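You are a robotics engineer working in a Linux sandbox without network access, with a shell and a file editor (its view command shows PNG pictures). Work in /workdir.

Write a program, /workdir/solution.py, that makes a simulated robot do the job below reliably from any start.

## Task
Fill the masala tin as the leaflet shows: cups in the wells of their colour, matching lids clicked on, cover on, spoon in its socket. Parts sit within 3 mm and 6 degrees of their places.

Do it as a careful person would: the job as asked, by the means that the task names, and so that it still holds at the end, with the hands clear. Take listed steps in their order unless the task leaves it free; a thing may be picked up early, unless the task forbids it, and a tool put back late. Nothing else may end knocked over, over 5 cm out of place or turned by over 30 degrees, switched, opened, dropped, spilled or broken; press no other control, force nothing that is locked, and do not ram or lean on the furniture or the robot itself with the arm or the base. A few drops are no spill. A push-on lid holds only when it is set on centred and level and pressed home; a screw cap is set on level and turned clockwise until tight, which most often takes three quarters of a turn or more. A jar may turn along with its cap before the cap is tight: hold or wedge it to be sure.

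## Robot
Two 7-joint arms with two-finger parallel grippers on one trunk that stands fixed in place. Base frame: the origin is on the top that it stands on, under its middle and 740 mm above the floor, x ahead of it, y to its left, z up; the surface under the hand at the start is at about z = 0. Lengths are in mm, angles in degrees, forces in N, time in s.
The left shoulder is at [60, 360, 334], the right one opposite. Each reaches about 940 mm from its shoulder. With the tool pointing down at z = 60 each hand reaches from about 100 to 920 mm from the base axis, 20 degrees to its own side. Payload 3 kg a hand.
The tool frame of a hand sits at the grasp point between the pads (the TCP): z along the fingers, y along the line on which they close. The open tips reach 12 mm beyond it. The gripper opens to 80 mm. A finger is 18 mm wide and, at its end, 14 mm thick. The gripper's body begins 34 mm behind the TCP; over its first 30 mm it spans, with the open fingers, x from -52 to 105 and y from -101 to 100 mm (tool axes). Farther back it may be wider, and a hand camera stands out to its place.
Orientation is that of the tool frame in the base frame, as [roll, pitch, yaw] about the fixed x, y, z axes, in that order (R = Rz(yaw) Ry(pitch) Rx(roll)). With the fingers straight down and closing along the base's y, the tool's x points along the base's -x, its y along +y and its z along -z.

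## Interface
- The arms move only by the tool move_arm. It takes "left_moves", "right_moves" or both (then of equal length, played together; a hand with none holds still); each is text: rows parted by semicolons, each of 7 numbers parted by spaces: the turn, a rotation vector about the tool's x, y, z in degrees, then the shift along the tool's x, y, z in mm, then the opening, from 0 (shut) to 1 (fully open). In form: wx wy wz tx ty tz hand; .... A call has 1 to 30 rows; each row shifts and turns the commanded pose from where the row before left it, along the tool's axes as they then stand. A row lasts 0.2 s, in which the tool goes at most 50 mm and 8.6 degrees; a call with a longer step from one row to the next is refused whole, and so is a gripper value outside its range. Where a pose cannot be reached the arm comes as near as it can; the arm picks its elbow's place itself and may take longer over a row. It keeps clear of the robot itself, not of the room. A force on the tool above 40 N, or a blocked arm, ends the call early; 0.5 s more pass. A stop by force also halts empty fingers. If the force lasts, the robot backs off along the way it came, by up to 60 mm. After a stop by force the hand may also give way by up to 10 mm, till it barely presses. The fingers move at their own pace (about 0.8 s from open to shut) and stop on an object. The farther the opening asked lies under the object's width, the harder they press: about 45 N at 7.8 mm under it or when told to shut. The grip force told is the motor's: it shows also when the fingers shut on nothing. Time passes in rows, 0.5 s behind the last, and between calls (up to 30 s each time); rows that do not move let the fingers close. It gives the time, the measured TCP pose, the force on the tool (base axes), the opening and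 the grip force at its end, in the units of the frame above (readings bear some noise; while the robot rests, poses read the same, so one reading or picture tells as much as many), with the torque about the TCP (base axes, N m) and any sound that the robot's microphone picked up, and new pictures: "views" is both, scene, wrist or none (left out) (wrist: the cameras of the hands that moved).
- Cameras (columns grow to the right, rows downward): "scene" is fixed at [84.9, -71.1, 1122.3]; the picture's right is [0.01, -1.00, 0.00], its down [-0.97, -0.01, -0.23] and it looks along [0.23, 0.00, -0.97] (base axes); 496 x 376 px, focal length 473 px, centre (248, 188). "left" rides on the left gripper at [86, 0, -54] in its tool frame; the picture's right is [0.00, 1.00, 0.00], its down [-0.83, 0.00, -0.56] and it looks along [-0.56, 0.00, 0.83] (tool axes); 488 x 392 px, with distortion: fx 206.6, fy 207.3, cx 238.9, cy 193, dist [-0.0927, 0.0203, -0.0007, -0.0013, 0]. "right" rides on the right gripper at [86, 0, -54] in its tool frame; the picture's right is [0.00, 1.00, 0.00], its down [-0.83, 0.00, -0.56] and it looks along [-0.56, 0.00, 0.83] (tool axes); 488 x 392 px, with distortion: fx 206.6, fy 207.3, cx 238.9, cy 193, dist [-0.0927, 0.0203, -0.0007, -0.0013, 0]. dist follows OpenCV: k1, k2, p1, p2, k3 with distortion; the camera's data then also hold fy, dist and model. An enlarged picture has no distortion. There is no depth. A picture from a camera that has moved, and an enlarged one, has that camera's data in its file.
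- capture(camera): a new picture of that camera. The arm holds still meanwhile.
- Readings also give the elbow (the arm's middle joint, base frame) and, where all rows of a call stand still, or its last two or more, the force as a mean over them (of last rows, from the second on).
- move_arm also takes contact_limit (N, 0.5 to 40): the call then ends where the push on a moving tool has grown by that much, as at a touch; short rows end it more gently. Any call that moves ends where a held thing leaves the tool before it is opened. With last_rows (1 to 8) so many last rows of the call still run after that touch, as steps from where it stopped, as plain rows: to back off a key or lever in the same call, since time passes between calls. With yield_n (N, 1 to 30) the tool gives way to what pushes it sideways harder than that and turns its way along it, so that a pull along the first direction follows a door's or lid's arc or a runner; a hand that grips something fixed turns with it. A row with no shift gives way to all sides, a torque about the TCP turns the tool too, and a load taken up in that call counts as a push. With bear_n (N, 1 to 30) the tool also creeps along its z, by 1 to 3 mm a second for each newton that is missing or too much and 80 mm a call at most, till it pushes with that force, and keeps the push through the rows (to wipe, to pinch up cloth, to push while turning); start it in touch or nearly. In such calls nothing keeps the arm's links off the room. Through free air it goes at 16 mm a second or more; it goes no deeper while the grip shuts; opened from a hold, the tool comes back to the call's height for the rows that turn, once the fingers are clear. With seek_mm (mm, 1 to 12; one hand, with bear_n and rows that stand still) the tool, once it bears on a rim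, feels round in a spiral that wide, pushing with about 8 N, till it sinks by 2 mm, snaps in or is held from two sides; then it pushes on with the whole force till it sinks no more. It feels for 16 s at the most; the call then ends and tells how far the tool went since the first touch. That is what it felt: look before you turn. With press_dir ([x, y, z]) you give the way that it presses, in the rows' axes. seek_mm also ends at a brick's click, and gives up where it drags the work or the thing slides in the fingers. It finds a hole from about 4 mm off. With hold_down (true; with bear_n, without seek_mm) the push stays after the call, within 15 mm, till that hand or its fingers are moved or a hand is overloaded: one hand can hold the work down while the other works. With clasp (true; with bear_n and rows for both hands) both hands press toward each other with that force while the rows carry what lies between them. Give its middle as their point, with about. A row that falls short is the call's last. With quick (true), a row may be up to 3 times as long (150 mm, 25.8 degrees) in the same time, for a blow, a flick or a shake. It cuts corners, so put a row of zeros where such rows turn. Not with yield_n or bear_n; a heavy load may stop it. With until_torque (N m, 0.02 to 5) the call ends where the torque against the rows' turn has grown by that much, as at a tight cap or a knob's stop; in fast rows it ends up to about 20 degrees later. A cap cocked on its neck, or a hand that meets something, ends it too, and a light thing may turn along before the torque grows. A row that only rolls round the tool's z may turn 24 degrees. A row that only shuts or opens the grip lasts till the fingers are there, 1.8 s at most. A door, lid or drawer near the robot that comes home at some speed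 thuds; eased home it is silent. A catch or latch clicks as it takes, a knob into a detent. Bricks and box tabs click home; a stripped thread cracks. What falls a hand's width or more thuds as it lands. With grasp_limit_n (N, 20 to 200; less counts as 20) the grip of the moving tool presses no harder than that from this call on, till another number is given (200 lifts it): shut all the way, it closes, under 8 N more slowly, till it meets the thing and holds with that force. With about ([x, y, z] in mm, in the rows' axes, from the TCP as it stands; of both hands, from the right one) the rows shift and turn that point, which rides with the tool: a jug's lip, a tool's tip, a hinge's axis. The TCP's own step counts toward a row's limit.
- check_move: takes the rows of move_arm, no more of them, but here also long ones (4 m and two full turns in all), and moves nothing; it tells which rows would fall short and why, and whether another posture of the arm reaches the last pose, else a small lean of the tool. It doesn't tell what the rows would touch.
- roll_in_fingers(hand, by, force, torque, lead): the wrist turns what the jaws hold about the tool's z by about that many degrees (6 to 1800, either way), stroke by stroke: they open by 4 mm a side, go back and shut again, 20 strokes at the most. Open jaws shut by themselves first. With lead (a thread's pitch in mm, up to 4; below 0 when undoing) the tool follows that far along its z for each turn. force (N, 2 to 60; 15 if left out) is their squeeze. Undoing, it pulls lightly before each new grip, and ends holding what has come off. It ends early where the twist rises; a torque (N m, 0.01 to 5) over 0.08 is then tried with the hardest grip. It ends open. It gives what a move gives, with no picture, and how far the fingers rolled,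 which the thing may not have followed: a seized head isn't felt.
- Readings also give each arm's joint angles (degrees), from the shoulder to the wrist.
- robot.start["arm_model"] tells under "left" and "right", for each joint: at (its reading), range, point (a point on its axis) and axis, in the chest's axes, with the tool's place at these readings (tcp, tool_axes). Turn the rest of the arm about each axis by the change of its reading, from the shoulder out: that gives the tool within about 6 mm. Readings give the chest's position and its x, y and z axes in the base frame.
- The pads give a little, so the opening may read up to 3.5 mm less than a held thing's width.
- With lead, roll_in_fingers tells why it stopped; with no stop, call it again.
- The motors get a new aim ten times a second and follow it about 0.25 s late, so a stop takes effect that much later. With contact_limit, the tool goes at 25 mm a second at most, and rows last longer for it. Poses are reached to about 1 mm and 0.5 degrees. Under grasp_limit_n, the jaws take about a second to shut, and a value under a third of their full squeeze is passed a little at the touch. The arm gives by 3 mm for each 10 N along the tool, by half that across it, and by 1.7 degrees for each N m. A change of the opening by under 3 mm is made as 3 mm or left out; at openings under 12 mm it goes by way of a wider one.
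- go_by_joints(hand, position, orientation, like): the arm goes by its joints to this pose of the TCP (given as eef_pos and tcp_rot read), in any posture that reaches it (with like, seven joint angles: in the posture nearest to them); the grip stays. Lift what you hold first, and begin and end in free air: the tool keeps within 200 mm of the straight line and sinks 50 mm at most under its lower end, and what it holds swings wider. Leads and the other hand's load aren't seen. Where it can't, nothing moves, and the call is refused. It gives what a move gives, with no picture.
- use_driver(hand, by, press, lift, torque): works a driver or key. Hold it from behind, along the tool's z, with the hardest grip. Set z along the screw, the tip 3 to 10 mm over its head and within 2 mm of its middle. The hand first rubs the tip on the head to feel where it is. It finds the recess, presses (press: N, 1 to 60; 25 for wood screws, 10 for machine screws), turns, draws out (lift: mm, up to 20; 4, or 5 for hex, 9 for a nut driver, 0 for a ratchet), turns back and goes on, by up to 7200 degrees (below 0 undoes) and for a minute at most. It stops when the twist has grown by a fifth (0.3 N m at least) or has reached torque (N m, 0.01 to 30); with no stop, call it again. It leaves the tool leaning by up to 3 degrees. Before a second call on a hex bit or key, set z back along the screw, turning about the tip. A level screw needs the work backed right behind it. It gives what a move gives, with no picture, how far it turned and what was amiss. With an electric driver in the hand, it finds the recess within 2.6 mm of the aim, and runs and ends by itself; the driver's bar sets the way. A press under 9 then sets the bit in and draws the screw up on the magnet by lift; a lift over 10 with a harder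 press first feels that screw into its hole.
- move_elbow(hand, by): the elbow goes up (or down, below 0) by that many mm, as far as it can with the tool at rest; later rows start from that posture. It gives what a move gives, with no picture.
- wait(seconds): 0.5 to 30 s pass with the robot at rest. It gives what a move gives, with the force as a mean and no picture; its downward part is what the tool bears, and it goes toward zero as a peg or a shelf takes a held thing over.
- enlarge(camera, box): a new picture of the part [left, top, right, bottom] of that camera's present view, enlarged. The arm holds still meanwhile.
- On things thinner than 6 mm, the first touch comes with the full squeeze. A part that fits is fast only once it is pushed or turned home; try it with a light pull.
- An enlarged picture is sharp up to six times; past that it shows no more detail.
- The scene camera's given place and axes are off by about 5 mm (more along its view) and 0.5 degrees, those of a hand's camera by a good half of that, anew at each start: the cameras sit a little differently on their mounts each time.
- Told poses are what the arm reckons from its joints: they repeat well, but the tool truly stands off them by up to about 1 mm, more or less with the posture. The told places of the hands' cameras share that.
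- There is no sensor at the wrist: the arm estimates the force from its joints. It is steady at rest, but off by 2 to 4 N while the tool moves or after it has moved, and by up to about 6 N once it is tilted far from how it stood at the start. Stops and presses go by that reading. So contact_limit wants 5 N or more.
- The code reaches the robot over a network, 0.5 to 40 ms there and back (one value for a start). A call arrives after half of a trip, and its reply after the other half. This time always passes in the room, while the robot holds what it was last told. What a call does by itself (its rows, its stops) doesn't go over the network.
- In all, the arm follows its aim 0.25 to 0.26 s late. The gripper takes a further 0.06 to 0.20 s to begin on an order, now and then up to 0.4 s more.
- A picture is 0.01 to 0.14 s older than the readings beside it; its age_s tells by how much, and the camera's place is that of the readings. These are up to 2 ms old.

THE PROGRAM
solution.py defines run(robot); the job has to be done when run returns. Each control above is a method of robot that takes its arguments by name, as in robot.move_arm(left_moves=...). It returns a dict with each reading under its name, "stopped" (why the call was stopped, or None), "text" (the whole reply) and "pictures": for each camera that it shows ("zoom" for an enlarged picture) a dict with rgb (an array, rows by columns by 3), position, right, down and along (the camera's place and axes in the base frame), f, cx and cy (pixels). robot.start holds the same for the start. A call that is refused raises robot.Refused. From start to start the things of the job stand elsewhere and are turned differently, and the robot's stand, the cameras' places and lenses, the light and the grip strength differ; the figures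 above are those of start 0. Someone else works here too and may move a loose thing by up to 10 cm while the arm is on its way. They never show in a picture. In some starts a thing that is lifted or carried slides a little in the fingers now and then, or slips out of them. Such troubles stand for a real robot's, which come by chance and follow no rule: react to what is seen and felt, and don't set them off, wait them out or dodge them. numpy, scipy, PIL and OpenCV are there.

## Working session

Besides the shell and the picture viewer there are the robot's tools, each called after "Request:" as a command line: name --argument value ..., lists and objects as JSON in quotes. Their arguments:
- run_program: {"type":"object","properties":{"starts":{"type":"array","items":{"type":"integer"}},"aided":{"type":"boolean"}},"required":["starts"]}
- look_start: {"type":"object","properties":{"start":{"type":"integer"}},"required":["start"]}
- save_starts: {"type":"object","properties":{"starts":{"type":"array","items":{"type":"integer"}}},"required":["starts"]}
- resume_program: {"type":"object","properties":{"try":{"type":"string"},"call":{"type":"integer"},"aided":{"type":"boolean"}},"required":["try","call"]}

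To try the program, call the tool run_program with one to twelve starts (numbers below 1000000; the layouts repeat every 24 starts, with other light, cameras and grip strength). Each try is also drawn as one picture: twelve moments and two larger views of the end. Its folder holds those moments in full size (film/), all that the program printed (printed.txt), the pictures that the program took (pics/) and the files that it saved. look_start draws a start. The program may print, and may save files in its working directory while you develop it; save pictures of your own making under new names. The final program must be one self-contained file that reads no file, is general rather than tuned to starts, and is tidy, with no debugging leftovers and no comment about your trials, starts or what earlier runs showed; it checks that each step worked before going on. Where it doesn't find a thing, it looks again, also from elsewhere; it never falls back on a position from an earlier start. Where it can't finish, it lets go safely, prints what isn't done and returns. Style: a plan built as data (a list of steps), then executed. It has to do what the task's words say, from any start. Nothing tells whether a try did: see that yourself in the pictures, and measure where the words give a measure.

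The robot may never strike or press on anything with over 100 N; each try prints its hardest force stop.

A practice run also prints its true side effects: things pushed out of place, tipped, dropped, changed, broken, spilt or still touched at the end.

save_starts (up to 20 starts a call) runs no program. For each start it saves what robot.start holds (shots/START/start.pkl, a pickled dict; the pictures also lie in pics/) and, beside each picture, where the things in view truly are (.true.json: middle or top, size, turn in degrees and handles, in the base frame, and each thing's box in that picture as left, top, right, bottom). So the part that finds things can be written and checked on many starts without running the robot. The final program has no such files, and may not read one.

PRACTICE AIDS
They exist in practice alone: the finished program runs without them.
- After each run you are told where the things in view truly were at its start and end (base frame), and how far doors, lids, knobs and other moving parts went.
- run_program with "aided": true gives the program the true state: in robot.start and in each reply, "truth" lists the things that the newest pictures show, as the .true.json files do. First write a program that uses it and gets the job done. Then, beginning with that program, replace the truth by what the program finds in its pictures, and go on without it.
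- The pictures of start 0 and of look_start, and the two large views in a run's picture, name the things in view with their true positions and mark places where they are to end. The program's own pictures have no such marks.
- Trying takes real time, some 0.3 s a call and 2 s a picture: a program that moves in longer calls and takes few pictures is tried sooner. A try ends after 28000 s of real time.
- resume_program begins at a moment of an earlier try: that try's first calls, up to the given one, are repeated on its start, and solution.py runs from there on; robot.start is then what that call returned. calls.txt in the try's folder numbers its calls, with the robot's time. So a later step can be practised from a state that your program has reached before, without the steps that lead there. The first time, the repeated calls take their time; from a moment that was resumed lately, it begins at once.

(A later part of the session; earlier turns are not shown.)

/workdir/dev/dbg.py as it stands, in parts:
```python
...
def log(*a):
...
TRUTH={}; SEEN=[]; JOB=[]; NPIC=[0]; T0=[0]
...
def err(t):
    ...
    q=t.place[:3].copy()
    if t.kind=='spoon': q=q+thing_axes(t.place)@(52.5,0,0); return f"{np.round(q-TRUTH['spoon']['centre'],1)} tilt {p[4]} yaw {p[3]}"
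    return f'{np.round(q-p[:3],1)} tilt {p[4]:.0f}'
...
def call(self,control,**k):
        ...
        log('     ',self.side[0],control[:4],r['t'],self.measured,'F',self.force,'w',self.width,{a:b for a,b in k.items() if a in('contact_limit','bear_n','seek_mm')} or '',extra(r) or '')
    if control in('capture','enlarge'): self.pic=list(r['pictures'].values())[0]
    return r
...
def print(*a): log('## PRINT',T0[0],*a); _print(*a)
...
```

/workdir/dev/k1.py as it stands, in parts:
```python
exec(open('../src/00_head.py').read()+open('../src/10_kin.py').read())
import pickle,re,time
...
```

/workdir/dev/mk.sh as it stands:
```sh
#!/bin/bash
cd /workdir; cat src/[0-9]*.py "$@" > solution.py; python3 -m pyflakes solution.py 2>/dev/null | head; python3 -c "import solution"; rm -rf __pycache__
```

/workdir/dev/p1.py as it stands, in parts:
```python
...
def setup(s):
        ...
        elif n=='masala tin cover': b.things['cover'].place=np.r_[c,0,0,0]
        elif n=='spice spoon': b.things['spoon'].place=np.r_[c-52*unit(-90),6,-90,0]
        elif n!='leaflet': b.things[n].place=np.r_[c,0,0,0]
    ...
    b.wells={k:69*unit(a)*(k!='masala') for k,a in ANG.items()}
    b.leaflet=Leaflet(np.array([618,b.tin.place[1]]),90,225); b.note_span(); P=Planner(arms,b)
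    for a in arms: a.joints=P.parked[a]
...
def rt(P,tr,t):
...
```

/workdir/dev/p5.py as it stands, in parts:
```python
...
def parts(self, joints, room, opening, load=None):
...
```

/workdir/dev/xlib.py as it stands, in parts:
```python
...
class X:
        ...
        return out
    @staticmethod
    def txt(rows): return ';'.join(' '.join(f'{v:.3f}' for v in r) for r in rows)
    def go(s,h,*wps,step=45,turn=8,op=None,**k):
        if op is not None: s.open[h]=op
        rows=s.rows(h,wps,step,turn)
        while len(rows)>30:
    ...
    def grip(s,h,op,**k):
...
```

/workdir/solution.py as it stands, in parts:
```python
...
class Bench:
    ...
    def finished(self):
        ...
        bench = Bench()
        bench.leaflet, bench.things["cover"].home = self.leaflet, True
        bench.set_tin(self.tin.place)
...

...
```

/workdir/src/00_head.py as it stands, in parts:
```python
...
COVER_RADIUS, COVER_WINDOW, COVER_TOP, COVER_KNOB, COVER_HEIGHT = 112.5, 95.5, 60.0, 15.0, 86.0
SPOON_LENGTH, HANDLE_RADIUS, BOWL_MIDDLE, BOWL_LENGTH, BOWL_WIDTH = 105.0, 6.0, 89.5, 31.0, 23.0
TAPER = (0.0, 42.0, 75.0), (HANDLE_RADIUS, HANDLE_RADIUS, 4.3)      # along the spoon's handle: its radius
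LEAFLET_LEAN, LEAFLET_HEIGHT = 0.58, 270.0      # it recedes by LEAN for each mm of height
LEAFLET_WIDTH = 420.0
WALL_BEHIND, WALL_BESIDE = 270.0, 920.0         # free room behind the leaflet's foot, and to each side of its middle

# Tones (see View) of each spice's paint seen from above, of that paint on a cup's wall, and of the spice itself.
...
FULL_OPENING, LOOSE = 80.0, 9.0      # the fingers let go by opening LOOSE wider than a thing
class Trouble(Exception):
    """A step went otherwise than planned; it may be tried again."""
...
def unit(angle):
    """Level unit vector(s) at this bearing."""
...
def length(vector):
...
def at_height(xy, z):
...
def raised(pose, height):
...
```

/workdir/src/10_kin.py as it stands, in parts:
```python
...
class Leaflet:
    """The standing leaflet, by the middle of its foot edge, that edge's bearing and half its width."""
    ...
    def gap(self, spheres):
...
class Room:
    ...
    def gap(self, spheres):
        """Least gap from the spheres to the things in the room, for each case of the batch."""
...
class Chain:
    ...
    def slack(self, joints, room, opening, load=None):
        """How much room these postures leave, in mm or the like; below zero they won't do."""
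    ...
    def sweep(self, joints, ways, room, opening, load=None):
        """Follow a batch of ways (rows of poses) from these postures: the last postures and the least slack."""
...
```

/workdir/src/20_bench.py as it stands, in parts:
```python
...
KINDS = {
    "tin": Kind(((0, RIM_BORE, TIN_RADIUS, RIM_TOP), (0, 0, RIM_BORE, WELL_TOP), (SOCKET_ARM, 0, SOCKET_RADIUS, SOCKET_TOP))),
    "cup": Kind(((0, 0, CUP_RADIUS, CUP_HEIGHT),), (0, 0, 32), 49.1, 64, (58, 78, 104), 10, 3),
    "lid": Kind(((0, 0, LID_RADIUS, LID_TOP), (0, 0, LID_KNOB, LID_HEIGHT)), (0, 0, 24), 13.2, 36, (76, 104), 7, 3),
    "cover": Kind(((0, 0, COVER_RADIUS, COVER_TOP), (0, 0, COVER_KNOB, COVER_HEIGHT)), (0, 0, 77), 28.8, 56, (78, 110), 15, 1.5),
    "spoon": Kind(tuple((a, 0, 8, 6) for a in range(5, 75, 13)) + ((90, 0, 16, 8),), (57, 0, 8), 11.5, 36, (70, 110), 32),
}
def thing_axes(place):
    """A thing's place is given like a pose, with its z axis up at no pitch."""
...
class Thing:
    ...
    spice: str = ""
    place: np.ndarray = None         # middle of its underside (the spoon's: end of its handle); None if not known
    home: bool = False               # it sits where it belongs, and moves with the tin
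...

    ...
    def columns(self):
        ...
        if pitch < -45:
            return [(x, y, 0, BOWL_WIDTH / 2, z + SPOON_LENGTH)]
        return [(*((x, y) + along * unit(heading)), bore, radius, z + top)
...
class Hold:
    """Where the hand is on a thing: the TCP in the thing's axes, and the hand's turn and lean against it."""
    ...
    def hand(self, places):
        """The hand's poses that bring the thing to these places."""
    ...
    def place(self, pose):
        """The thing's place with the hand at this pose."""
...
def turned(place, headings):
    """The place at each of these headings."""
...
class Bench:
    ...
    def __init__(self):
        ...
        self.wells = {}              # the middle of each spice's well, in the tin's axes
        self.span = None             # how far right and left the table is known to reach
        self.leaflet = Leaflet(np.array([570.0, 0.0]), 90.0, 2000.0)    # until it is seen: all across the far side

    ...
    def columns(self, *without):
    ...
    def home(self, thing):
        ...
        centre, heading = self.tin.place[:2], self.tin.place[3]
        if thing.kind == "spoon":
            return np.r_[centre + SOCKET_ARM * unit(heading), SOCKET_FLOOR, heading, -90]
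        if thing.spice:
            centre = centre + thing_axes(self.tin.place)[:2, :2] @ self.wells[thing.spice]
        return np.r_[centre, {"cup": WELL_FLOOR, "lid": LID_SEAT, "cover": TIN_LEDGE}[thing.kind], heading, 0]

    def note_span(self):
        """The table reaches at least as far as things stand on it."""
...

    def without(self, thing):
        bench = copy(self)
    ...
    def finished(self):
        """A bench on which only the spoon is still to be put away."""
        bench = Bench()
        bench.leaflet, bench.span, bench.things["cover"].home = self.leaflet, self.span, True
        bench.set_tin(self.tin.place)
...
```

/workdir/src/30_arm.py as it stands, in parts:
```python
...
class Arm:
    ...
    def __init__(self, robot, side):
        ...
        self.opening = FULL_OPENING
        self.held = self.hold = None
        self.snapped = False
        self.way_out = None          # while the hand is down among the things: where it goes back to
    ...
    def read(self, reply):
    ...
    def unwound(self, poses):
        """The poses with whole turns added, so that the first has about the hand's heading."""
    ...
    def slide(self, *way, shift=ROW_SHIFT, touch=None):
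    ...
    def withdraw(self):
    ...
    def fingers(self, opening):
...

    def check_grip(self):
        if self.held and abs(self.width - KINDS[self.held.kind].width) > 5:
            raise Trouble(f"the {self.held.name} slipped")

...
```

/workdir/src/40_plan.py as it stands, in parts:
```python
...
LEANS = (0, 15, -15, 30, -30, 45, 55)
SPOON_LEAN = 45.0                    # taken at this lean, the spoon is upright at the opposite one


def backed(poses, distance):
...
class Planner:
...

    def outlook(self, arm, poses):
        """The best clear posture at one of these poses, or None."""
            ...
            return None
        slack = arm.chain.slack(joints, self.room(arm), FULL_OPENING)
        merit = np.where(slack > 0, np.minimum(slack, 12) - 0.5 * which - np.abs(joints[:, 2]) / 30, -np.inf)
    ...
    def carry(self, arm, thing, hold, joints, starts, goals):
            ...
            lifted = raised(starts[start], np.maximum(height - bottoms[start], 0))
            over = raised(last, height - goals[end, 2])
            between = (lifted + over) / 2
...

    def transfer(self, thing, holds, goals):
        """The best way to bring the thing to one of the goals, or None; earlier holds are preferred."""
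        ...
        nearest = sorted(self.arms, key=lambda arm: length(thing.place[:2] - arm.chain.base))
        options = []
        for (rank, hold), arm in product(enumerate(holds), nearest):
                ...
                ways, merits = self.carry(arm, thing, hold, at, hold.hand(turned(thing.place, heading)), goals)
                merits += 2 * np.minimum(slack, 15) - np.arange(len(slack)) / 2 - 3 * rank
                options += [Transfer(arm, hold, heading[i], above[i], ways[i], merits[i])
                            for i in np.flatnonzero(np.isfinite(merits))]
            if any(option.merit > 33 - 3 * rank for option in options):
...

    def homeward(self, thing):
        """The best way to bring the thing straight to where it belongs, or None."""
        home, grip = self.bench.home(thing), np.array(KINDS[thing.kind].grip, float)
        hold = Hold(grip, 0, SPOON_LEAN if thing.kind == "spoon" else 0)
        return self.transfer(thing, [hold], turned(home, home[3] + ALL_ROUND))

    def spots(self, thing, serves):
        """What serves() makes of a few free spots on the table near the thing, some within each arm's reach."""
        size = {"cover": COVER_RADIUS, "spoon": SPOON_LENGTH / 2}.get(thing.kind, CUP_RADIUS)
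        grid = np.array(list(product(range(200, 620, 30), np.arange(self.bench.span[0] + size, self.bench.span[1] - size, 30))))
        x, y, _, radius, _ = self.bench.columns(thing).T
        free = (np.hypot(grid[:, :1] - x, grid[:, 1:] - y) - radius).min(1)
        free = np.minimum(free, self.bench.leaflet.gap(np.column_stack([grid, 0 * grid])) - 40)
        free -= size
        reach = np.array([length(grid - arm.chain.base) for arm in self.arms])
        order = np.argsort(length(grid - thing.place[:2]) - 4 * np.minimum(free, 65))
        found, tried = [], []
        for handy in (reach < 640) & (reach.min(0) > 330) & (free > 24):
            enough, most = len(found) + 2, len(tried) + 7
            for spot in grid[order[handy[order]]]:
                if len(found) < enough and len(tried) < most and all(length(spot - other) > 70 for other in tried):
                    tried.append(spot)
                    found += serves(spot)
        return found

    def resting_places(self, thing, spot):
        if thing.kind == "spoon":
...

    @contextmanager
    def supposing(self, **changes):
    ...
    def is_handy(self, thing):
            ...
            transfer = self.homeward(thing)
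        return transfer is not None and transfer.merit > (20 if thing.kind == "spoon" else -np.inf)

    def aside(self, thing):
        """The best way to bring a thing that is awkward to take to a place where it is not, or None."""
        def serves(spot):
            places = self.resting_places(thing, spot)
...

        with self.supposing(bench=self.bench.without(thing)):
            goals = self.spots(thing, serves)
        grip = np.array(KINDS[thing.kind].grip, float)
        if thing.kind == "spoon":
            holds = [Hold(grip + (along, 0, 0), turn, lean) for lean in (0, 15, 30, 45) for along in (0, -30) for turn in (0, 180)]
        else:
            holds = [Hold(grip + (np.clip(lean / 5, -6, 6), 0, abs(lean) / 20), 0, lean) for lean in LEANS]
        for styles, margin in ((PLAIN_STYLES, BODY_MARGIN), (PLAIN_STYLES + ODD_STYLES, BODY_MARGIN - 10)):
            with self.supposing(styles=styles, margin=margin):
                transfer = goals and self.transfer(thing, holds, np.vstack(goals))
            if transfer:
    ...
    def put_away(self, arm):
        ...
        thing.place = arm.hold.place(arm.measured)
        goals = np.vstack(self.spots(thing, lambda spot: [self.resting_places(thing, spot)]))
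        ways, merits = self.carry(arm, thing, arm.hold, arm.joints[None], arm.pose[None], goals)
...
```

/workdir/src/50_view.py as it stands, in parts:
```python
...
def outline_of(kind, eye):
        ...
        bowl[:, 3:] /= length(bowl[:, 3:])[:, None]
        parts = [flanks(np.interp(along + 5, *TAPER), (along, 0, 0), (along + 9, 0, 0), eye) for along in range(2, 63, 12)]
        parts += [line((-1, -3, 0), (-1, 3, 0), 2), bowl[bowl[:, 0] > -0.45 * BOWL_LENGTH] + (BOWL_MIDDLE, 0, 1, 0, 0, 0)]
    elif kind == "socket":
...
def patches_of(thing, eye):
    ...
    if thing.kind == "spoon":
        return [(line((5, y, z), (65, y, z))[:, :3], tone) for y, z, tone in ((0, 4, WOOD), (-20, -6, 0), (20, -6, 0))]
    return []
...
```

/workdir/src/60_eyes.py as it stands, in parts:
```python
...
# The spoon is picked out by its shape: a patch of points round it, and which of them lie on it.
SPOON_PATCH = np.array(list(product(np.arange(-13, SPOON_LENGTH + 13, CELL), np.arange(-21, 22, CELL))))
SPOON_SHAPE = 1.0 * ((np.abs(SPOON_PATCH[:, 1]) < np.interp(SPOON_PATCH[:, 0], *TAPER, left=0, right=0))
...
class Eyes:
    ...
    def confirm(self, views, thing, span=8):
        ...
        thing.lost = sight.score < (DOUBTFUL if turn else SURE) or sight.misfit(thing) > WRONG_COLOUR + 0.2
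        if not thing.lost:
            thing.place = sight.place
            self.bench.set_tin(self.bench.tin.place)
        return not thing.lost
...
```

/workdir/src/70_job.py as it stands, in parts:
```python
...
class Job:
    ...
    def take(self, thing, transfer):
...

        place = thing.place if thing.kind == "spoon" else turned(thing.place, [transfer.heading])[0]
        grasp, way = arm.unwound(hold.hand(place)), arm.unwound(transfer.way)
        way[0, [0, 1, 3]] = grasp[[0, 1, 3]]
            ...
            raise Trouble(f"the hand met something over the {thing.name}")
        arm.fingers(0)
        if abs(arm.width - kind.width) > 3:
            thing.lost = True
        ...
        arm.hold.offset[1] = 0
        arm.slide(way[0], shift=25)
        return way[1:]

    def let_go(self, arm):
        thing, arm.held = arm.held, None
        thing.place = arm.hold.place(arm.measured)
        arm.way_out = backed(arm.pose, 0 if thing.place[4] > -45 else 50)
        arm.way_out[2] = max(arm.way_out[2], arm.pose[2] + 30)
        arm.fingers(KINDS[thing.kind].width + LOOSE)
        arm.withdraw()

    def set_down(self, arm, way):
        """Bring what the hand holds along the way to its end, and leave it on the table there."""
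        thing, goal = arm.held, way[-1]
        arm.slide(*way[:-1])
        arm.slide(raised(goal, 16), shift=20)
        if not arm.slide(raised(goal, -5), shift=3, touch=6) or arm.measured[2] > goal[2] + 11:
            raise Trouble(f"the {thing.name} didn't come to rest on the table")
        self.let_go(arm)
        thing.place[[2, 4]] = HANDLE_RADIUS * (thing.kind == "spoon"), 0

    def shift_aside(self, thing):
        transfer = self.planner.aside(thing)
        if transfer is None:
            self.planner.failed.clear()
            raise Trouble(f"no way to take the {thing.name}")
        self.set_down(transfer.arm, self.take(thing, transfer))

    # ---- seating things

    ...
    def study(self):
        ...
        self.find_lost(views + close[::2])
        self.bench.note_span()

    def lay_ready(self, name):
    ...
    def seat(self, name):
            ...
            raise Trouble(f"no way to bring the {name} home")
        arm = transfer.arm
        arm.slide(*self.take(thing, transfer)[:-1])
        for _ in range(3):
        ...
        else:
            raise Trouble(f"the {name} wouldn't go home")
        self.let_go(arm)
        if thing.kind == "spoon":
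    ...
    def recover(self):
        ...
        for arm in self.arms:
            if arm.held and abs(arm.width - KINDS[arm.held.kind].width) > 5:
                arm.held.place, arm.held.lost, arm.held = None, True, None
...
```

```bash
cd /workdir; cat > dev/ed.py <<'EOF'
def sub(p,a,b):
    p='/workdir/'+p; s=open(p).read(); assert s.count(a)==1,(p,s.count(a),a); open(p,'w').write(s.replace(a,b))
def between(p,a,z,b):
    """replace from the start of a up to (not including) z"""
    p='/workdir/'+p; s=open(p).read(); assert s.count(a)==1,(p,s.count(a),a); i=s.index(a); j=s.index(z,i) if z else len(s); open(p,'w').write(s[:i]+b+s[j:])
EOF
cd dev; python3 - <<'EOF'
from ed import *
between('src/00_head.py','SPOON_LENGTH, HANDLE_RADIUS','LEAFLET_LEAN','''HANDLE_END, HANDLE_RADIUS, BOWL_MIDDLE, BOWL_LENGTH, BOWL_WIDTH = -40.0, 6.0, 49.5, 31.0, 23.0
BOWL_END = BOWL_MIDDLE + BOWL_LENGTH / 2        # along the spoon, from the middle of its handle
TAPER = (HANDLE_END, 2.0, 35.0), (HANDLE_RADIUS, HANDLE_RADIUS, 4.3)
''')
sub('src/20_bench.py','''tuple((a, 0, 8, 6) for a in range(5, 75, 13)) + ((90, 0, 16, 8),), (57, 0, 8), 11.5, 36, (70, 110), 32)''','''tuple((a, 0, 8, 6) for a in range(-35, 35, 13)) + ((50, 0, 16, 8),), (0, 0, 8), 11.5, 46, (70, 100, 140), 32)''')
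sub('src/20_bench.py',"(the spoon's: end of its handle)","(the spoon's: of its handle)")
sub('src/20_bench.py','z + SPOON_LENGTH)]','z + BOWL_END)]')
sub('src/20_bench.py','SOCKET_FLOOR, heading, -90]','SOCKET_FLOOR - HANDLE_END, heading, -90]')
sub('src/30_arm.py','''        self.held = self.hold = None
''','''        self.held = self.hold = self.held_width = None
''')
sub('src/30_arm.py','''    def check_grip(self):
        if self.held and abs(self.width - KINDS[self.held.kind].width) > 5:
''','''    def grip(self, thing, place, width):
        """Shut the fingers on the thing at this place; tells whether they met something of its width."""
        opening = self.opening
        self.fingers(0)
        if abs(self.width - width) > 3:
            self.fingers(opening)
            return False
        self.held, self.hold, self.held_width, self.way_out = thing, Hold.between(place, self.measured), self.width, None
        self.hold.offset[1] = 0
        return True

    @property
    def slipped(self):
        return self.held is not None and abs(self.width - self.held_width) > 5

    def check_grip(self):
        if self.slipped:
''')
sub('src/40_plan.py','''SPOON_LEAN = 45.0                    # taken at this lean, the spoon is upright at the opposite one
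''','''SKEWS = np.array([0, 20, -20, 40, -40])      # taken this far askew, the spoon turns into line as the fingers shut
MEETING = np.array([420.0, -20.0, 210.0, 90.0, -45.0])      # where the spoon is held out to the left hand
BY_THE_BOWL = Hold(np.array([BOWL_MIDDLE, 0, 0]), 0, 90)
''')
sub('src/40_plan.py','''    def outlook(self, arm, poses):''','''    def outlook(self, arm, poses, parked=True):''')
sub('src/40_plan.py','''        slack = arm.chain.slack(joints, self.room(arm), FULL_OPENING)''','''        slack = arm.chain.slack(joints, self.room(arm, parked=parked), FULL_OPENING)''')
sub('src/40_plan.py','''over = raised(last, height - goals[end, 2])''','''over = raised(last, np.maximum(height - goals[end, 2], 0))''')
between('src/40_plan.py','''    def transfer(self, thing, holds, goals):''','''        options = []''','''    def transfer(self, thing, holds, goals, arms=None):
        """The best way to bring the thing to one of the goals, or None; earlier holds are preferred."""
        headings = thing.place[3] + SKEWS if thing.kind == "spoon" else ALL_ROUND
        nearest = sorted(arms or self.arms, key=lambda arm: length(thing.place[:2] - arm.chain.base))
''')
sub('src/40_plan.py','''                merits += 2 * np.minimum(slack, 15) - np.arange(len(slack)) / 2 - 3 * rank
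''','''                merits += 2 * np.minimum(slack, 15) - np.arange(len(slack)) / 2 - 3 * rank
                merits -= np.abs(heading - thing.place[3]) / 4 * (thing.kind == "spoon")
''')
between('src/40_plan.py','''    def homeward(self, thing):''','''    def spots(self''','''    def homeward(self, thing):
        """The best way to bring the thing straight to where it belongs (the spoon: to the other hand), or None."""
        home, holds = self.bench.home(thing), [Hold(np.array(KINDS[thing.kind].grip, float))]
        if thing.kind != "spoon":
            return self.transfer(thing, holds, turned(home, home[3] + ALL_ROUND))
        options = []
        for taker in self.arms:
            meeting = MEETING * MIRROR[taker.side]
            transfer = self.transfer(thing, holds, meeting[None], [self.other(taker)])
            if transfer:
                pose = BY_THE_BOWL.hand(meeting)
                merit = self.carry(taker, thing, BY_THE_BOWL, self.outlook(taker, pose[None])[None], pose[None], home[None])[1][0]
                options += [replace(transfer, merit=min(transfer.merit, 30 + merit))] if np.isfinite(merit) else []
        return max(options, key=lambda option: option.merit, default=None)

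    def onward(self, arm, goals):
        """A way on which the hand brings what it holds to one of these places."""
        ways, merits = self.carry(arm, arm.held, arm.hold, arm.joints[None], arm.pose[None], goals)
        if not np.isfinite(merits[0]):
            raise Trouble(f"no way on with the {arm.held.name}")
        return ways[0]

''')
sub('src/40_plan.py','''"spoon": SPOON_LENGTH / 2}''','''"spoon": BOWL_END}''')
between('src/40_plan.py','''    def resting_places(self''','''    @contextmanager''','''    @staticmethod
    def resting_places(thing, spot):
        return turned(np.r_[spot, HANDLE_RADIUS * (thing.kind == "spoon"), 0, 0], ALL_ROUND[::3])

''')
between('src/40_plan.py','''        grip = np.array(KINDS[thing.kind].grip, float)
        if thing.kind == "spoon":''','''        for styles, margin''','''        grip = np.array(KINDS[thing.kind].grip, float)
        if thing.kind == "spoon":
            holds = [Hold(grip + (0, 0, abs(lean) / 30), turn, lean) for lean in (0, 15, 30) for turn in (0, 180)]
        else:
            holds = [Hold(grip + (np.clip(lean / 5, -6, 6), 0, abs(lean) / 20), 0, lean) for lean in LEANS]
''')
between('src/40_plan.py','''        goals = np.vstack(self.spots(thing, lambda spot''',None,'''        return self.onward(arm, np.vstack(self.spots(thing, lambda spot: [self.resting_places(thing, spot)])))


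''')
sub('src/50_view.py','for along in range(2, 63, 12)]','for along in range(-38, 23, 12)]')
sub('src/50_view.py','line((-1, -3, 0), (-1, 3, 0), 2), bowl','line((HANDLE_END - 1, -3, 0), (HANDLE_END - 1, 3, 0), 2),\n                  bowl')
sub('src/50_view.py','line((5, y, z), (65, y, z))','line((-35, y, z), (25, y, z))')
sub('src/60_eyes.py','np.arange(-13, SPOON_LENGTH + 13, CELL)','np.arange(HANDLE_END - 13, BOWL_END + 13, CELL)')
sub('src/60_eyes.py','''        if not thing.lost:
            thing.place = sight.place
''','''        if thing.kind == "spoon":
            reverse = sight.place + (*(BOWL_END + HANDLE_END) * unit(sight.place[3]), 0, 180, 0)
            thing.lost |= self.sight(views, thing, reverse).search((span, span, 0, turn, 0)).score > sight.score
        if not thing.lost:
            thing.place = sight.place
''')
sub('src/70_job.py','''        place = thing.place if thing.kind == "spoon" else turned(thing.place, [transfer.heading])[0]
''','''        place = turned(thing.place, [transfer.heading])[0]
''')
between('src/70_job.py','''        arm.fingers(0)
''','''        arm.slide(way[0], shift=25)''','''        if not arm.grip(thing, place, kind.width):
            thing.lost = True
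            raise Trouble(f"the {thing.name} wasn't between the fingers")
        self.planner.failed.pop()
''')
between('src/70_job.py','''    def let_go(self, arm):''','''    def set_down(''','''    def let_go(self, arm):
        thing, arm.held = arm.held, None
        thing.place = arm.hold.place(arm.measured)
        arm.way_out = raised(arm.pose, max(30, FREE_HEIGHT - arm.pose[2]))
        arm.fingers(round(arm.width + LOOSE))
        arm.withdraw()

    def hand_over(self, giver):
        """The other hand takes the spoon by its bowl, so that it can hang straight down; gives that arm."""
        spoon, taker = giver.held, self.planner.other(giver)
        self.eyes.in_hand(self.eyes.look_closely(giver, giver.measured[:3], 1.5), giver)
        posture = self.planner.outlook(taker, backed(BY_THE_BOWL.hand(spoon.place), HOVER)[None], parked=False)
        if posture is None:
            raise Trouble("no room to hand the spoon over")
        taker.fingers(BOWL_WIDTH + 30)
        self.travel(taker, posture)
        taker.way_out = taker.pose
        if taker.slide(taker.unwound(BY_THE_BOWL.hand(spoon.place)), touch=TOUCH) or not taker.grip(spoon, spoon.place, BOWL_WIDTH):
            raise Trouble("the spoon's bowl wasn't between the fingers")
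        giver.held, giver.way_out = None, backed(giver.pose, HOVER)
        giver.fingers(KINDS["spoon"].opening)
        giver.withdraw()
        self.park(giver)
        return taker

''')
between('src/70_job.py','''        arm = transfer.arm
        arm.slide(*self.take''','''        else:
            raise Trouble(f"the {name} wouldn't''','''        arm, way = transfer.arm, self.take(thing, transfer)
        if thing.kind == "spoon":
            arm.slide(*way)
            arm = self.hand_over(arm)
            way = self.planner.onward(arm, self.bench.home(thing)[None])
        arm.slide(*way[:-1])
        for _ in range(3):
            goal = self.aim(arm)
            if self.lower_in(arm, goal):
                break
            arm.slide(np.r_[goal[:2], way[-2, 2], goal[3:]], shift=10)
''')
sub('src/70_job.py','''        if thing.kind == "spoon":
            self.spoon_heading = thing.place[3]
''','')
sub('src/70_job.py','''if arm.held and abs(arm.width - KINDS[arm.held.kind].width) > 5:''','''if arm.slipped:''')
sub('dev/dbg.py',"q=q+thing_axes(t.place)@(52.5,0,0)","q=q+thing_axes(t.place)@(12.5,0,0)")
sub('dev/dbg.py',"    if control in('capture','enlarge')","    if control=='check_move' and 'every row is in reach' not in r['text']: log('## check',r['text'][:300].replace('\\n',' | '))\n    if control in('capture','enlarge')")
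sub('dev/p1.py',"c-52*unit(-90)","c-12.5*unit(-90)")
EOF
cat > p4.py <<'EOF'
from p1 import *
for s in map(int,sys.argv[1:]):
    arms,b,P=setup(s); sp=b.things['spoon']; t0=time.time(); out=[s,sp.place[:2]]
    if not P.is_handy(sp):
        tr=P.aside(sp)
        if tr is None: print(s,'NONE'); continue
        sp.place=tr.hold.place(tr.way[-1]); out+=['relay',tr.arm.side,tr.heading+90,tr.hold.turn,tr.hold.lean,round(tr.merit),rt(P,tr,sp),sp.place]
    P.bench=b.finished(); tr=P.homeward(sp); A=tr.arm; B=P.other(A); out+=['final',A.side,round(tr.heading-sp.place[3]),round(tr.merit),rt(P,tr,sp)]
    q=A.chain.sweep(tr.posture,np.array([[backed(tr.way[0],0),*tr.way]]),P.room(A,sp),12)[0][0]; A.joints=q
    g=BY_THE_BOWL.hand(MEETING*MIRROR[B.side]); qb=P.outlook(B,backed(g,HOVER)[None],parked=False)
    if s in (0,7): print(q,qb,len(P.route(B,qb)),B.chain.sweep(qb,np.array([[backed(g,HOVER),g]]),P.room(B,sp,parked=False),50))
    print(*out,f'{time.time()-t0:.0f}s',flush=True)
EOF
(python3 p4.py $(seq 0 11) > /tmp/a.txt 2>&1 & python3 p4.py $(seq 12 23) > /tmp/b.txt 2>&1; wait); cat /tmp/a.txt /tmp/b.txt
```

```text
0 NONE
1 NONE
2 [ 512. -182.] final right -40 41 1 0s
3 NONE
4 NONE
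5 [506.  80.] relay left 20.0 0 0 48 1 [230. -72.   6.   0.   0.] final right 0 21 1 2s
6 [ 540. -126.] relay left 0.0 0 0 53 2 [560. 320.   6. -90.   0.] final left 0 26 1 2s
[   3.   -4.   34.  146.   83.   36. -123.] [ 38. -18.  -7. 150.  63.  40.  73.] 1 (array([[ 43.,  -6.,  -4., 146.,  77.,  34.,  64.]]), array([5.]))
7 [530. -72.] final right -40 41 1 1s
8 [ 549. -236.] final right 40 38 1 1s
9 NONE
10 [ 526. -118.] final right -40 31 1 1s
11 NONE
12 NONE
13 [494. -48.] relay right -40.0 0 0 45 1 [ 440.  326.    6. -135.    0.] final right 0 44 2 4s
14 NONE
15 [ 515. -302.] final right 20 33 1 0s
16 NONE
17 NONE
18 [533. -90.] final right -40 38 1 1s
19 NONE
20 [549. -30.] final right -40 38 1 1s
21 [555.   2.] final right 40 42 1 0s
22 [ 550. -154.] final right -40 41 1 0s
23 [ 532. -278.] relay right 0.0 0 0 53 1 [590. 214.   6. -45.   0.] final right 0 41 2 2s
```

```bash
cd /workdir/dev; cat > p7.py <<'EOF'
from p5 import *
arms,b,P=setup(0); sp=b.things['spoon']; P.bench=b.finished(); P.bench.leaflet=Leaflet(np.array([610.,0]),90,400)
B,A=arms
for x,z,p in product((420,470,520),(200,280),(-45,)):
    m=np.array([x,-20,z,90,p],float); a=Hold(np.array([0,0,8.])).hand(m); g=BY_THE_BOWL.hand(m)
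    A.joints=qa=P.outlook(A,a[None]); qb=P.outlook(B,g[None])
    f=lambda d:{n:int(v[0]) for n,v in d.items()}
    print(x,z,p,qa,qb,f(parts(B.chain,qb[None],P.room(B,sp,parked=False),50)))
arms,b,P=setup(0); sp=b.things['spoon']
print(b.span,[len(P.grasps(a,sp,Hold(np.array([0,0,8.])),sp.place[3]+SKEWS)) for a in arms])
print(P.spots(sp,lambda s:[s]))
EOF
python3 p7.py
```

```text
420 200 -45 [  38.   -1.   -1.  146.   84.   34. -125.] [ 40.  -5.  -1. 145.  79.  34.  62.] {'own': 127, 'rob': 27, 'elb': 245, 'hand': 146, 'limb': 221, 'tab': 229, 'ends': 28}
420 280 -45 [  45.  -12.   -8.  147.   68.   36. -108.] [ 42. -15.  -4. 145.  64.  37.  78.] {'own': 132, 'rob': 27, 'elb': 238, 'hand': 226, 'limb': 295, 'tab': 309, 'ends': 28}
470 200 -45 [  28.    4.    6.  139.   79.   37. -123.] [ 31.   1.   4. 138.  75.  37.  63.] {'own': 146, 'rob': 27, 'elb': 243, 'hand': 149, 'limb': 230, 'tab': 229, 'ends': 35}
470 280 -45 [  34.   -5.   -2.  139.   67.   40. -109.] [ 35.  -8.  -1. 137.  63.  41.  77.] {'own': 152, 'rob': 27, 'elb': 236, 'hand': 219, 'limb': 298, 'tab': 309, 'ends': 36}
520 200 -45 [  20.   10.   11.  131.   73.   38. -120.] [ 23.   8.   8. 130.  70.  39.  65.] {'own': 167, 'rob': 27, 'elb': 241, 'hand': 121, 'limb': 192, 'tab': 229, 'ends': 43}
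520 280 -45 [  26.    1.    3.  131.   64.   43. -109.] [ 28.  -1.   2. 129.  61.  44.  76.] {'own': 173, 'rob': 27, 'elb': 234, 'hand': 179, 'limb': 258, 'tab': 309, 'ends': 42}
(np.float64(-552.5), np.float64(308.5)) [5, 4]
[]
```

```bash
cd /workdir/dev; python3 - <<'EOF'
from ed import *
sub('src/00_head.py','''WALL_BEHIND, WALL_BESIDE = 270.0, 920.0         # free room behind the leaflet's foot, and to each side of its middle
''','''TABLE_BESIDE, WALL_BESIDE, WALL_BEHIND = 560.0, 920.0, 270.0      # safe room from the middle of the leaflet's foot
''')
sub('src/20_bench.py','''        self.span = None             # how far right and left the table is known to reach
''','')
between('src/20_bench.py','    def note_span(self):','    def without(','')
sub('src/20_bench.py','''bench.leaflet, bench.span, bench.things["cover"].home = self.leaflet, self.span, True''','''bench.leaflet, bench.things["cover"].home = self.leaflet, True''')
sub('src/70_job.py','''        self.bench.note_span()
''','')
sub('dev/p1.py',' b.note_span();','')
sub('src/40_plan.py','MEETING = np.array([420.0, -20.0, 210.0, 90.0, -45.0])','MEETING = np.array([450.0, -20.0, 200.0, 90.0, -45.0])')
between('src/40_plan.py','''    def spots(self''','''    @contextmanager''','''    def resting_places(self, thing, serves=lambda place: True):
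        """Places that serve, at a few free spots on the table near the thing, some within each arm's reach."""
        leaflet, others = self.bench.leaflet, self.bench.columns(thing)
        grid = np.array(list(product(range(200, 620, 30), range(-540, 541, 30)))) + (0, leaflet.foot[1])
        headings, free = ALL_ROUND[::3], np.inf
        for along, _, radius, _ in KINDS[thing.kind].columns:
            points = grid[:, None] + along * unit(headings)
            gaps = [(length(points[..., None, :] - others[:, :2]) - others[:, 3]).min(-1),
                    leaflet.gap(at_height(at_height(points, 0), 0)) - 30, TABLE_BESIDE - np.abs(points[..., 1] - leaflet.foot[1])]
            free = np.minimum(free, np.min(gaps, 0) - radius)
        reach = np.array([length(grid - arm.chain.base) for arm in self.arms])
        order = np.argsort(length(grid - thing.place[:2]) - 4 * np.minimum(free.max(1), 65))
        found, tried = [], []
        for handy in (reach < 660) & (reach.min(0) > 330) & (free.max(1) > 24):
            enough, most = len(found) + 2, len(tried) + 9
            for i in order[handy[order]]:
                if len(found) < enough and len(tried) < most and all(length(grid[i] - other) > 70 for other in tried):
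                    tried.append(grid[i])
                    places = turned(np.r_[grid[i], HANDLE_RADIUS * (thing.kind == "spoon"), 0, 0], headings[free[i] > 24])
                    places = list(filter(serves, places)) if thing.kind == "spoon" else list(places) * serves(places[0])
                    found += [places] if places else []
        return np.array(sum(found, [])).reshape(-1, 5)

''')
between('src/40_plan.py','''        def serves(spot):''','''        grip = np.array(KINDS[thing.kind].grip, float)
        if thing.kind == "spoon":''','''        with self.supposing(bench=self.bench.without(thing)):
            goals = self.resting_places(thing, lambda place: self.is_handy(replace(thing, place=place)))
''')
sub('src/40_plan.py','''transfer = goals and self.transfer(thing, holds, np.vstack(goals))''','''transfer = self.transfer(thing, holds, goals) if len(goals) else None''')
sub('src/40_plan.py','''np.vstack(self.spots(thing, lambda spot: [self.resting_places(thing, spot)])))''','''self.resting_places(thing))''')
sub('src/40_plan.py','''return transfer is not None and transfer.merit > (20 if thing.kind == "spoon" else -np.inf)''','''return bool(transfer and (thing.kind != "spoon" or transfer.merit > 35))''')
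EOF
sed -i 's/if s in (0,7)/if s in ()/' p4.py
(python3 p4.py $(seq 0 11) > /tmp/a.txt 2>&1 & python3 p4.py $(seq 12 23) > /tmp/b.txt 2>&1; wait); cat /tmp/a.txt /tmp/b.txt
```

```text
0 [ 512. -120.] relay right 20.0 0 0 46 1 [ 500. -221.    6.   45.    0.] final right -40 43 1 4s
1 [491.  70.] relay left 20.0 0 0 48 1 [ 500.   48.    6. -135.    0.] final right -20 44 1 5s
2 [ 512. -182.] final right -40 41 1 0s
3 [510. 130.] relay left -40.0 0 0 44 1 [ 200.  -40.    6. -180.    0.] final right 0 42 1 4s
4 [ 517. -184.] relay right 40.0 0 0 43 1 [ 500. -310.    6.   45.    0.] final right -40 43 1 4s
5 [506.  80.] relay left 20.0 0 0 48 1 [ 260.  -68.    6. -135.    0.] final right -20 40 1 4s
6 [ 540. -126.] relay right 0.0 0 0 46 1 [260.  86.   6. 225.   0.] final right 40 40 2 5s
7 [530. -72.] final right 40 42 1 0s
8 [ 549. -236.] final right 40 42 1 0s
9 [ 510. -234.] relay left 40.0 0 0 32 2 [ 410.   50.    6. -225.    0.] final right 0 36 1 3s
10 [ 526. -118.] relay right 0.0 0 0 52 1 [590. 142.   6.   0.   0.] final right 0 44 2 3s
11 [506. 146.] relay left -40.0 0 0 45 1 [ 440.  -70.    6. -135.    0.] final right 20 44 1 5s
12 [535.  52.] relay left -20.0 0 0 49 1 [ 500.  -64.    6. -135.    0.] final right -40 43 1 5s
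13 [494. -48.] relay right -40.0 0 0 45 1 [ 410.  326.    6. -135.    0.] final right 0 44 2 5s
14 [521. 188.] relay left 0.0 0 0 52 1 [ 500.   90.    6. -135.    0.] final right -40 43 1 4s
15 [ 515. -302.] relay right 0.0 0 0 53 1 [ 500. -312.    6.  -45.    0.] final right 40 43 1 5s
16 [ 535. -138.] relay right 0.0 0 0 52 1 [410. 318.   6.   0.   0.] final right 0 44 2 7s
17 [539. 124.] relay left 20.0 0 0 46 1 [530.  38.   6.  90.   0.] final right 40 39 1 4s
18 [533. -90.] final right -40 38 1 1s
19 [518.  56.] relay right 0.0 180 0 48 1 [ 590. -418.    6.  -45.    0.] final right 0 44 1 6s
20 [549. -30.] final right -40 38 1 1s
21 [555.   2.] final right 40 42 1 0s
22 [ 550. -154.] final right 40 42 1 0s
23 [ 532. -278.] relay right 0.0 0 0 53 1 [590. 178.   6. -45.   0.] final right 0 41 2 4s
```

```bash
cd /workdir; cat > dev/x1.py <<'EOF'
def close(job):
    t=job.bench.things['spoon']; p=job.bench.home(t)
    for a in job.arms[:1]:
        for h in (0,270):
            if job.look_round(a,p,(h,),170): job.eyes.look_closely(a,p[:3]+(0,0,30),3); log('# spoon',TRUTH['spoon'],p)
PLAN[3:]=[PLAN[-3],PLAN[-2],('close',close)]
EOF
cat > dev/lg.sh <<'EOF'
#!/bin/bash
# short log of runs
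for d in /workdir/runs/$1*; do echo "=== $d"; grep -v '^      ' $d/log.txt | grep -v -e '^#  find' -e '^#  calib' -e '^#  wells' | cut -c1-${2:-190}; done
EOF
chmod +x dev/lg.sh; dev/mk.sh dev/dbg.py dev/x1.py
```

```text
(no output)
```

Request:
run_program --starts '[20,7]' --aided true

```text
start 20: the program ran to its end; ended at 164 s after 93 calls; force stops 0; side effects: md spoon is still touched; picture: runs/017_start20/film.png
truly, at the start (base frame, mm): masala tin base middle [370.0, -96.0, 18.0], turned -92.0 degrees; masala cup middle [535.0, 82.0, 21.0], turned -176.0 degrees; turmeric cup middle [43.0, 234.0, 21.0], turned 156.0 degrees; chilli cup middle [374.0, 338.0, 21.0], turned 109.0 degrees; fennel cup middle [201.0, 213.0, 21.0], turned -69.0 degrees; mustard cup middle [421.0, 182.0, 21.0], turned -46.0 degrees; cumin cup middle [533.0, 354.0, 21.0], turned 18.0 degrees; coriander cup middle [425.0, 92.0, 21.0], turned 116.0 degrees; masala tin cover middle [444.0, -492.0, 43.0], turned -119.0 degrees; spice spoon middle [549.0, -43.0, 6.0], turned 169.0 degrees; masala lid middle [433.0, -280.0, 12.0], turned -97.0 degrees; turmeric lid middle [292.0, 208.0, 12.0], turned -126.0 degrees; chilli lid middle [167.0, -27.0, 12.0], turned -107.0 degrees; fennel lid middle [206.0, -298.0, 12.0], turned -77.0 degrees; mustard lid middle [183.0, 114.0, 12.0], turned 113.0 degrees; cumin lid middle [135.0, -162.0, 12.0], turned 93.0 degrees
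truly, at the end (base frame, mm): masala tin base middle [370.0, -96.0, 18.0], turned -92.0 degrees; masala cup middle [535.0, 82.0, 21.0], turned -176.0 degrees; turmeric cup middle [43.0, 234.0, 21.0], turned 156.0 degrees; chilli cup middle [374.0, 338.0, 21.0], turned 109.0 degrees; fennel cup middle [201.0, 213.0, 21.0], turned -69.0 degrees; mustard cup middle [421.0, 182.0, 21.0], turned -46.0 degrees; cumin cup middle [533.0, 354.0, 21.0], turned 18.0 degrees; coriander cup middle [425.0, 92.0, 21.0], turned 116.0 degrees; masala tin cover middle [372.0, -81.0, 59.0], turned -121.0 degrees; spice spoon middle [449.0, -13.0, 206.0], turned 93.0 degrees; masala lid middle [433.0, -280.0, 12.0], turned -97.0 degrees; turmeric lid middle [292.0, 208.0, 12.0], turned -126.0 degrees; chilli lid middle [167.0, -27.0, 12.0], turned -107.0 degrees; fennel lid middle [206.0, -298.0, 12.0], turned -77.0 degrees; mustard lid middle [183.0, 114.0, 12.0], turned 113.0 degrees; cumin lid middle [135.0, -162.0, 12.0], turned 93.0 degrees
spoon into its socket: the spoon's bowl wasn't between the fingers
spoon into its socket: the spoon's bowl wasn't between the fingers
spoon into its socket: no way on with the spoon
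spoon into its socket: no way on with the spoon
spoon into its socket: no way on with the spoon
spoon into its socket: no way on with the spoon
spoon into its socket: no way on with the spoon
spoon into its socket: no way on with the spoon
hands clear: no way on with the spoon
hands clear: no way on with the spoon
hands clear: no way on with the spoon
hands clear: no way on with the spoon
hands clear: no way on with the spoon
hands clear: no way on with the spoon
hands clear: no way on with the spoon
hands clear: no way on with the spoon
Not done: spoon into its socket; close

start 7: the program ran to its end; ended at 124 s after 72 calls; force stops 0; side effects: md spoon is still touched; picture: runs/017_start7/film.png
truly, at the start (base frame, mm): masala tin base middle [250.0, -93.0, 18.0], turned -176.0 degrees; masala cup middle [377.0, 81.0, 21.0], turned -110.0 degrees; turmeric cup middle [516.0, 133.0, 21.0], turned -78.0 degrees; chilli cup middle [123.0, 210.0, 21.0], turned 134.0 degrees; fennel cup middle [228.0, 314.0, 21.0], turned -160.0 degrees; mustard cup middle [455.0, 271.0, 21.0], turned -145.0 degrees; cumin cup middle [547.0, 32.0, 21.0], turned -18.0 degrees; coriander cup middle [363.0, 360.0, 21.0], turned -97.0 degrees; masala tin cover middle [442.0, -370.0, 43.0], turned -167.0 degrees; spice spoon middle [530.0, -85.0, 6.0], turned -159.0 degrees; masala lid middle [257.0, -289.0, 12.0], turned -106.0 degrees; turmeric lid middle [420.0, 172.0, 12.0], turned 46.0 degrees; chilli lid middle [189.0, 116.0, 12.0], turned -60.0 degrees; fennel lid middle [205.0, -501.0, 12.0], turned 61.0 degrees; mustard lid middle [436.0, -44.0, 12.0], turned -112.0 degrees; cumin lid middle [450.0, -166.0, 12.0], turned 30.0 degrees
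truly, at the end (base frame, mm): masala tin base middle [250.0, -93.0, 18.0], turned -176.0 degrees; masala cup middle [377.0, 81.0, 21.0], turned -110.0 degrees; turmeric cup middle [516.0, 133.0, 21.0], turned -78.0 degrees; chilli cup middle [123.0, 210.0, 21.0], turned 134.0 degrees; fennel cup middle [228.0, 314.0, 21.0], turned -160.0 degrees; mustard cup middle [455.0, 271.0, 21.0], turned -145.0 degrees; cumin cup middle [547.0, 32.0, 21.0], turned -18.0 degrees; coriander cup middle [363.0, 360.0, 21.0], turned -97.0 degrees; masala tin cover middle [265.0, -92.0, 59.0], turned -163.0 degrees; spice spoon middle [449.0, -13.0, 205.0], turned 89.0 degrees; masala lid middle [257.0, -289.0, 12.0], turned -106.0 degrees; turmeric lid middle [420.0, 172.0, 12.0], turned 46.0 degrees; chilli lid middle [189.0, 116.0, 12.0], turned -60.0 degrees; fennel lid middle [205.0, -501.0, 12.0], turned 61.0 degrees; mustard lid middle [436.0, -44.0, 12.0], turned -112.0 degrees; cumin lid middle [450.0, -166.0, 12.0], turned 30.0 degrees
spoon into its socket: no clear way for the right arm
spoon into its socket: no way on with the spoon
spoon into its socket: no way on with the spoon
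spoon into its socket: no way on with the spoon
spoon into its socket: no way on with the spoon
spoon into its socket: no way on with the spoon
spoon into its socket: no way on with the spoon
spoon into its socket: no way on with the spoon
hands clear: no way on with the spoon
hands clear: no way on with the spoon
hands clear: no way on with the spoon
hands clear: no way on with the spoon
hands clear: no way on with the spoon
hands clear: no way on with the spoon
hands clear: no way on with the spoon
hands clear: no way on with the spoon
Not done: spoon into its socket; close
```

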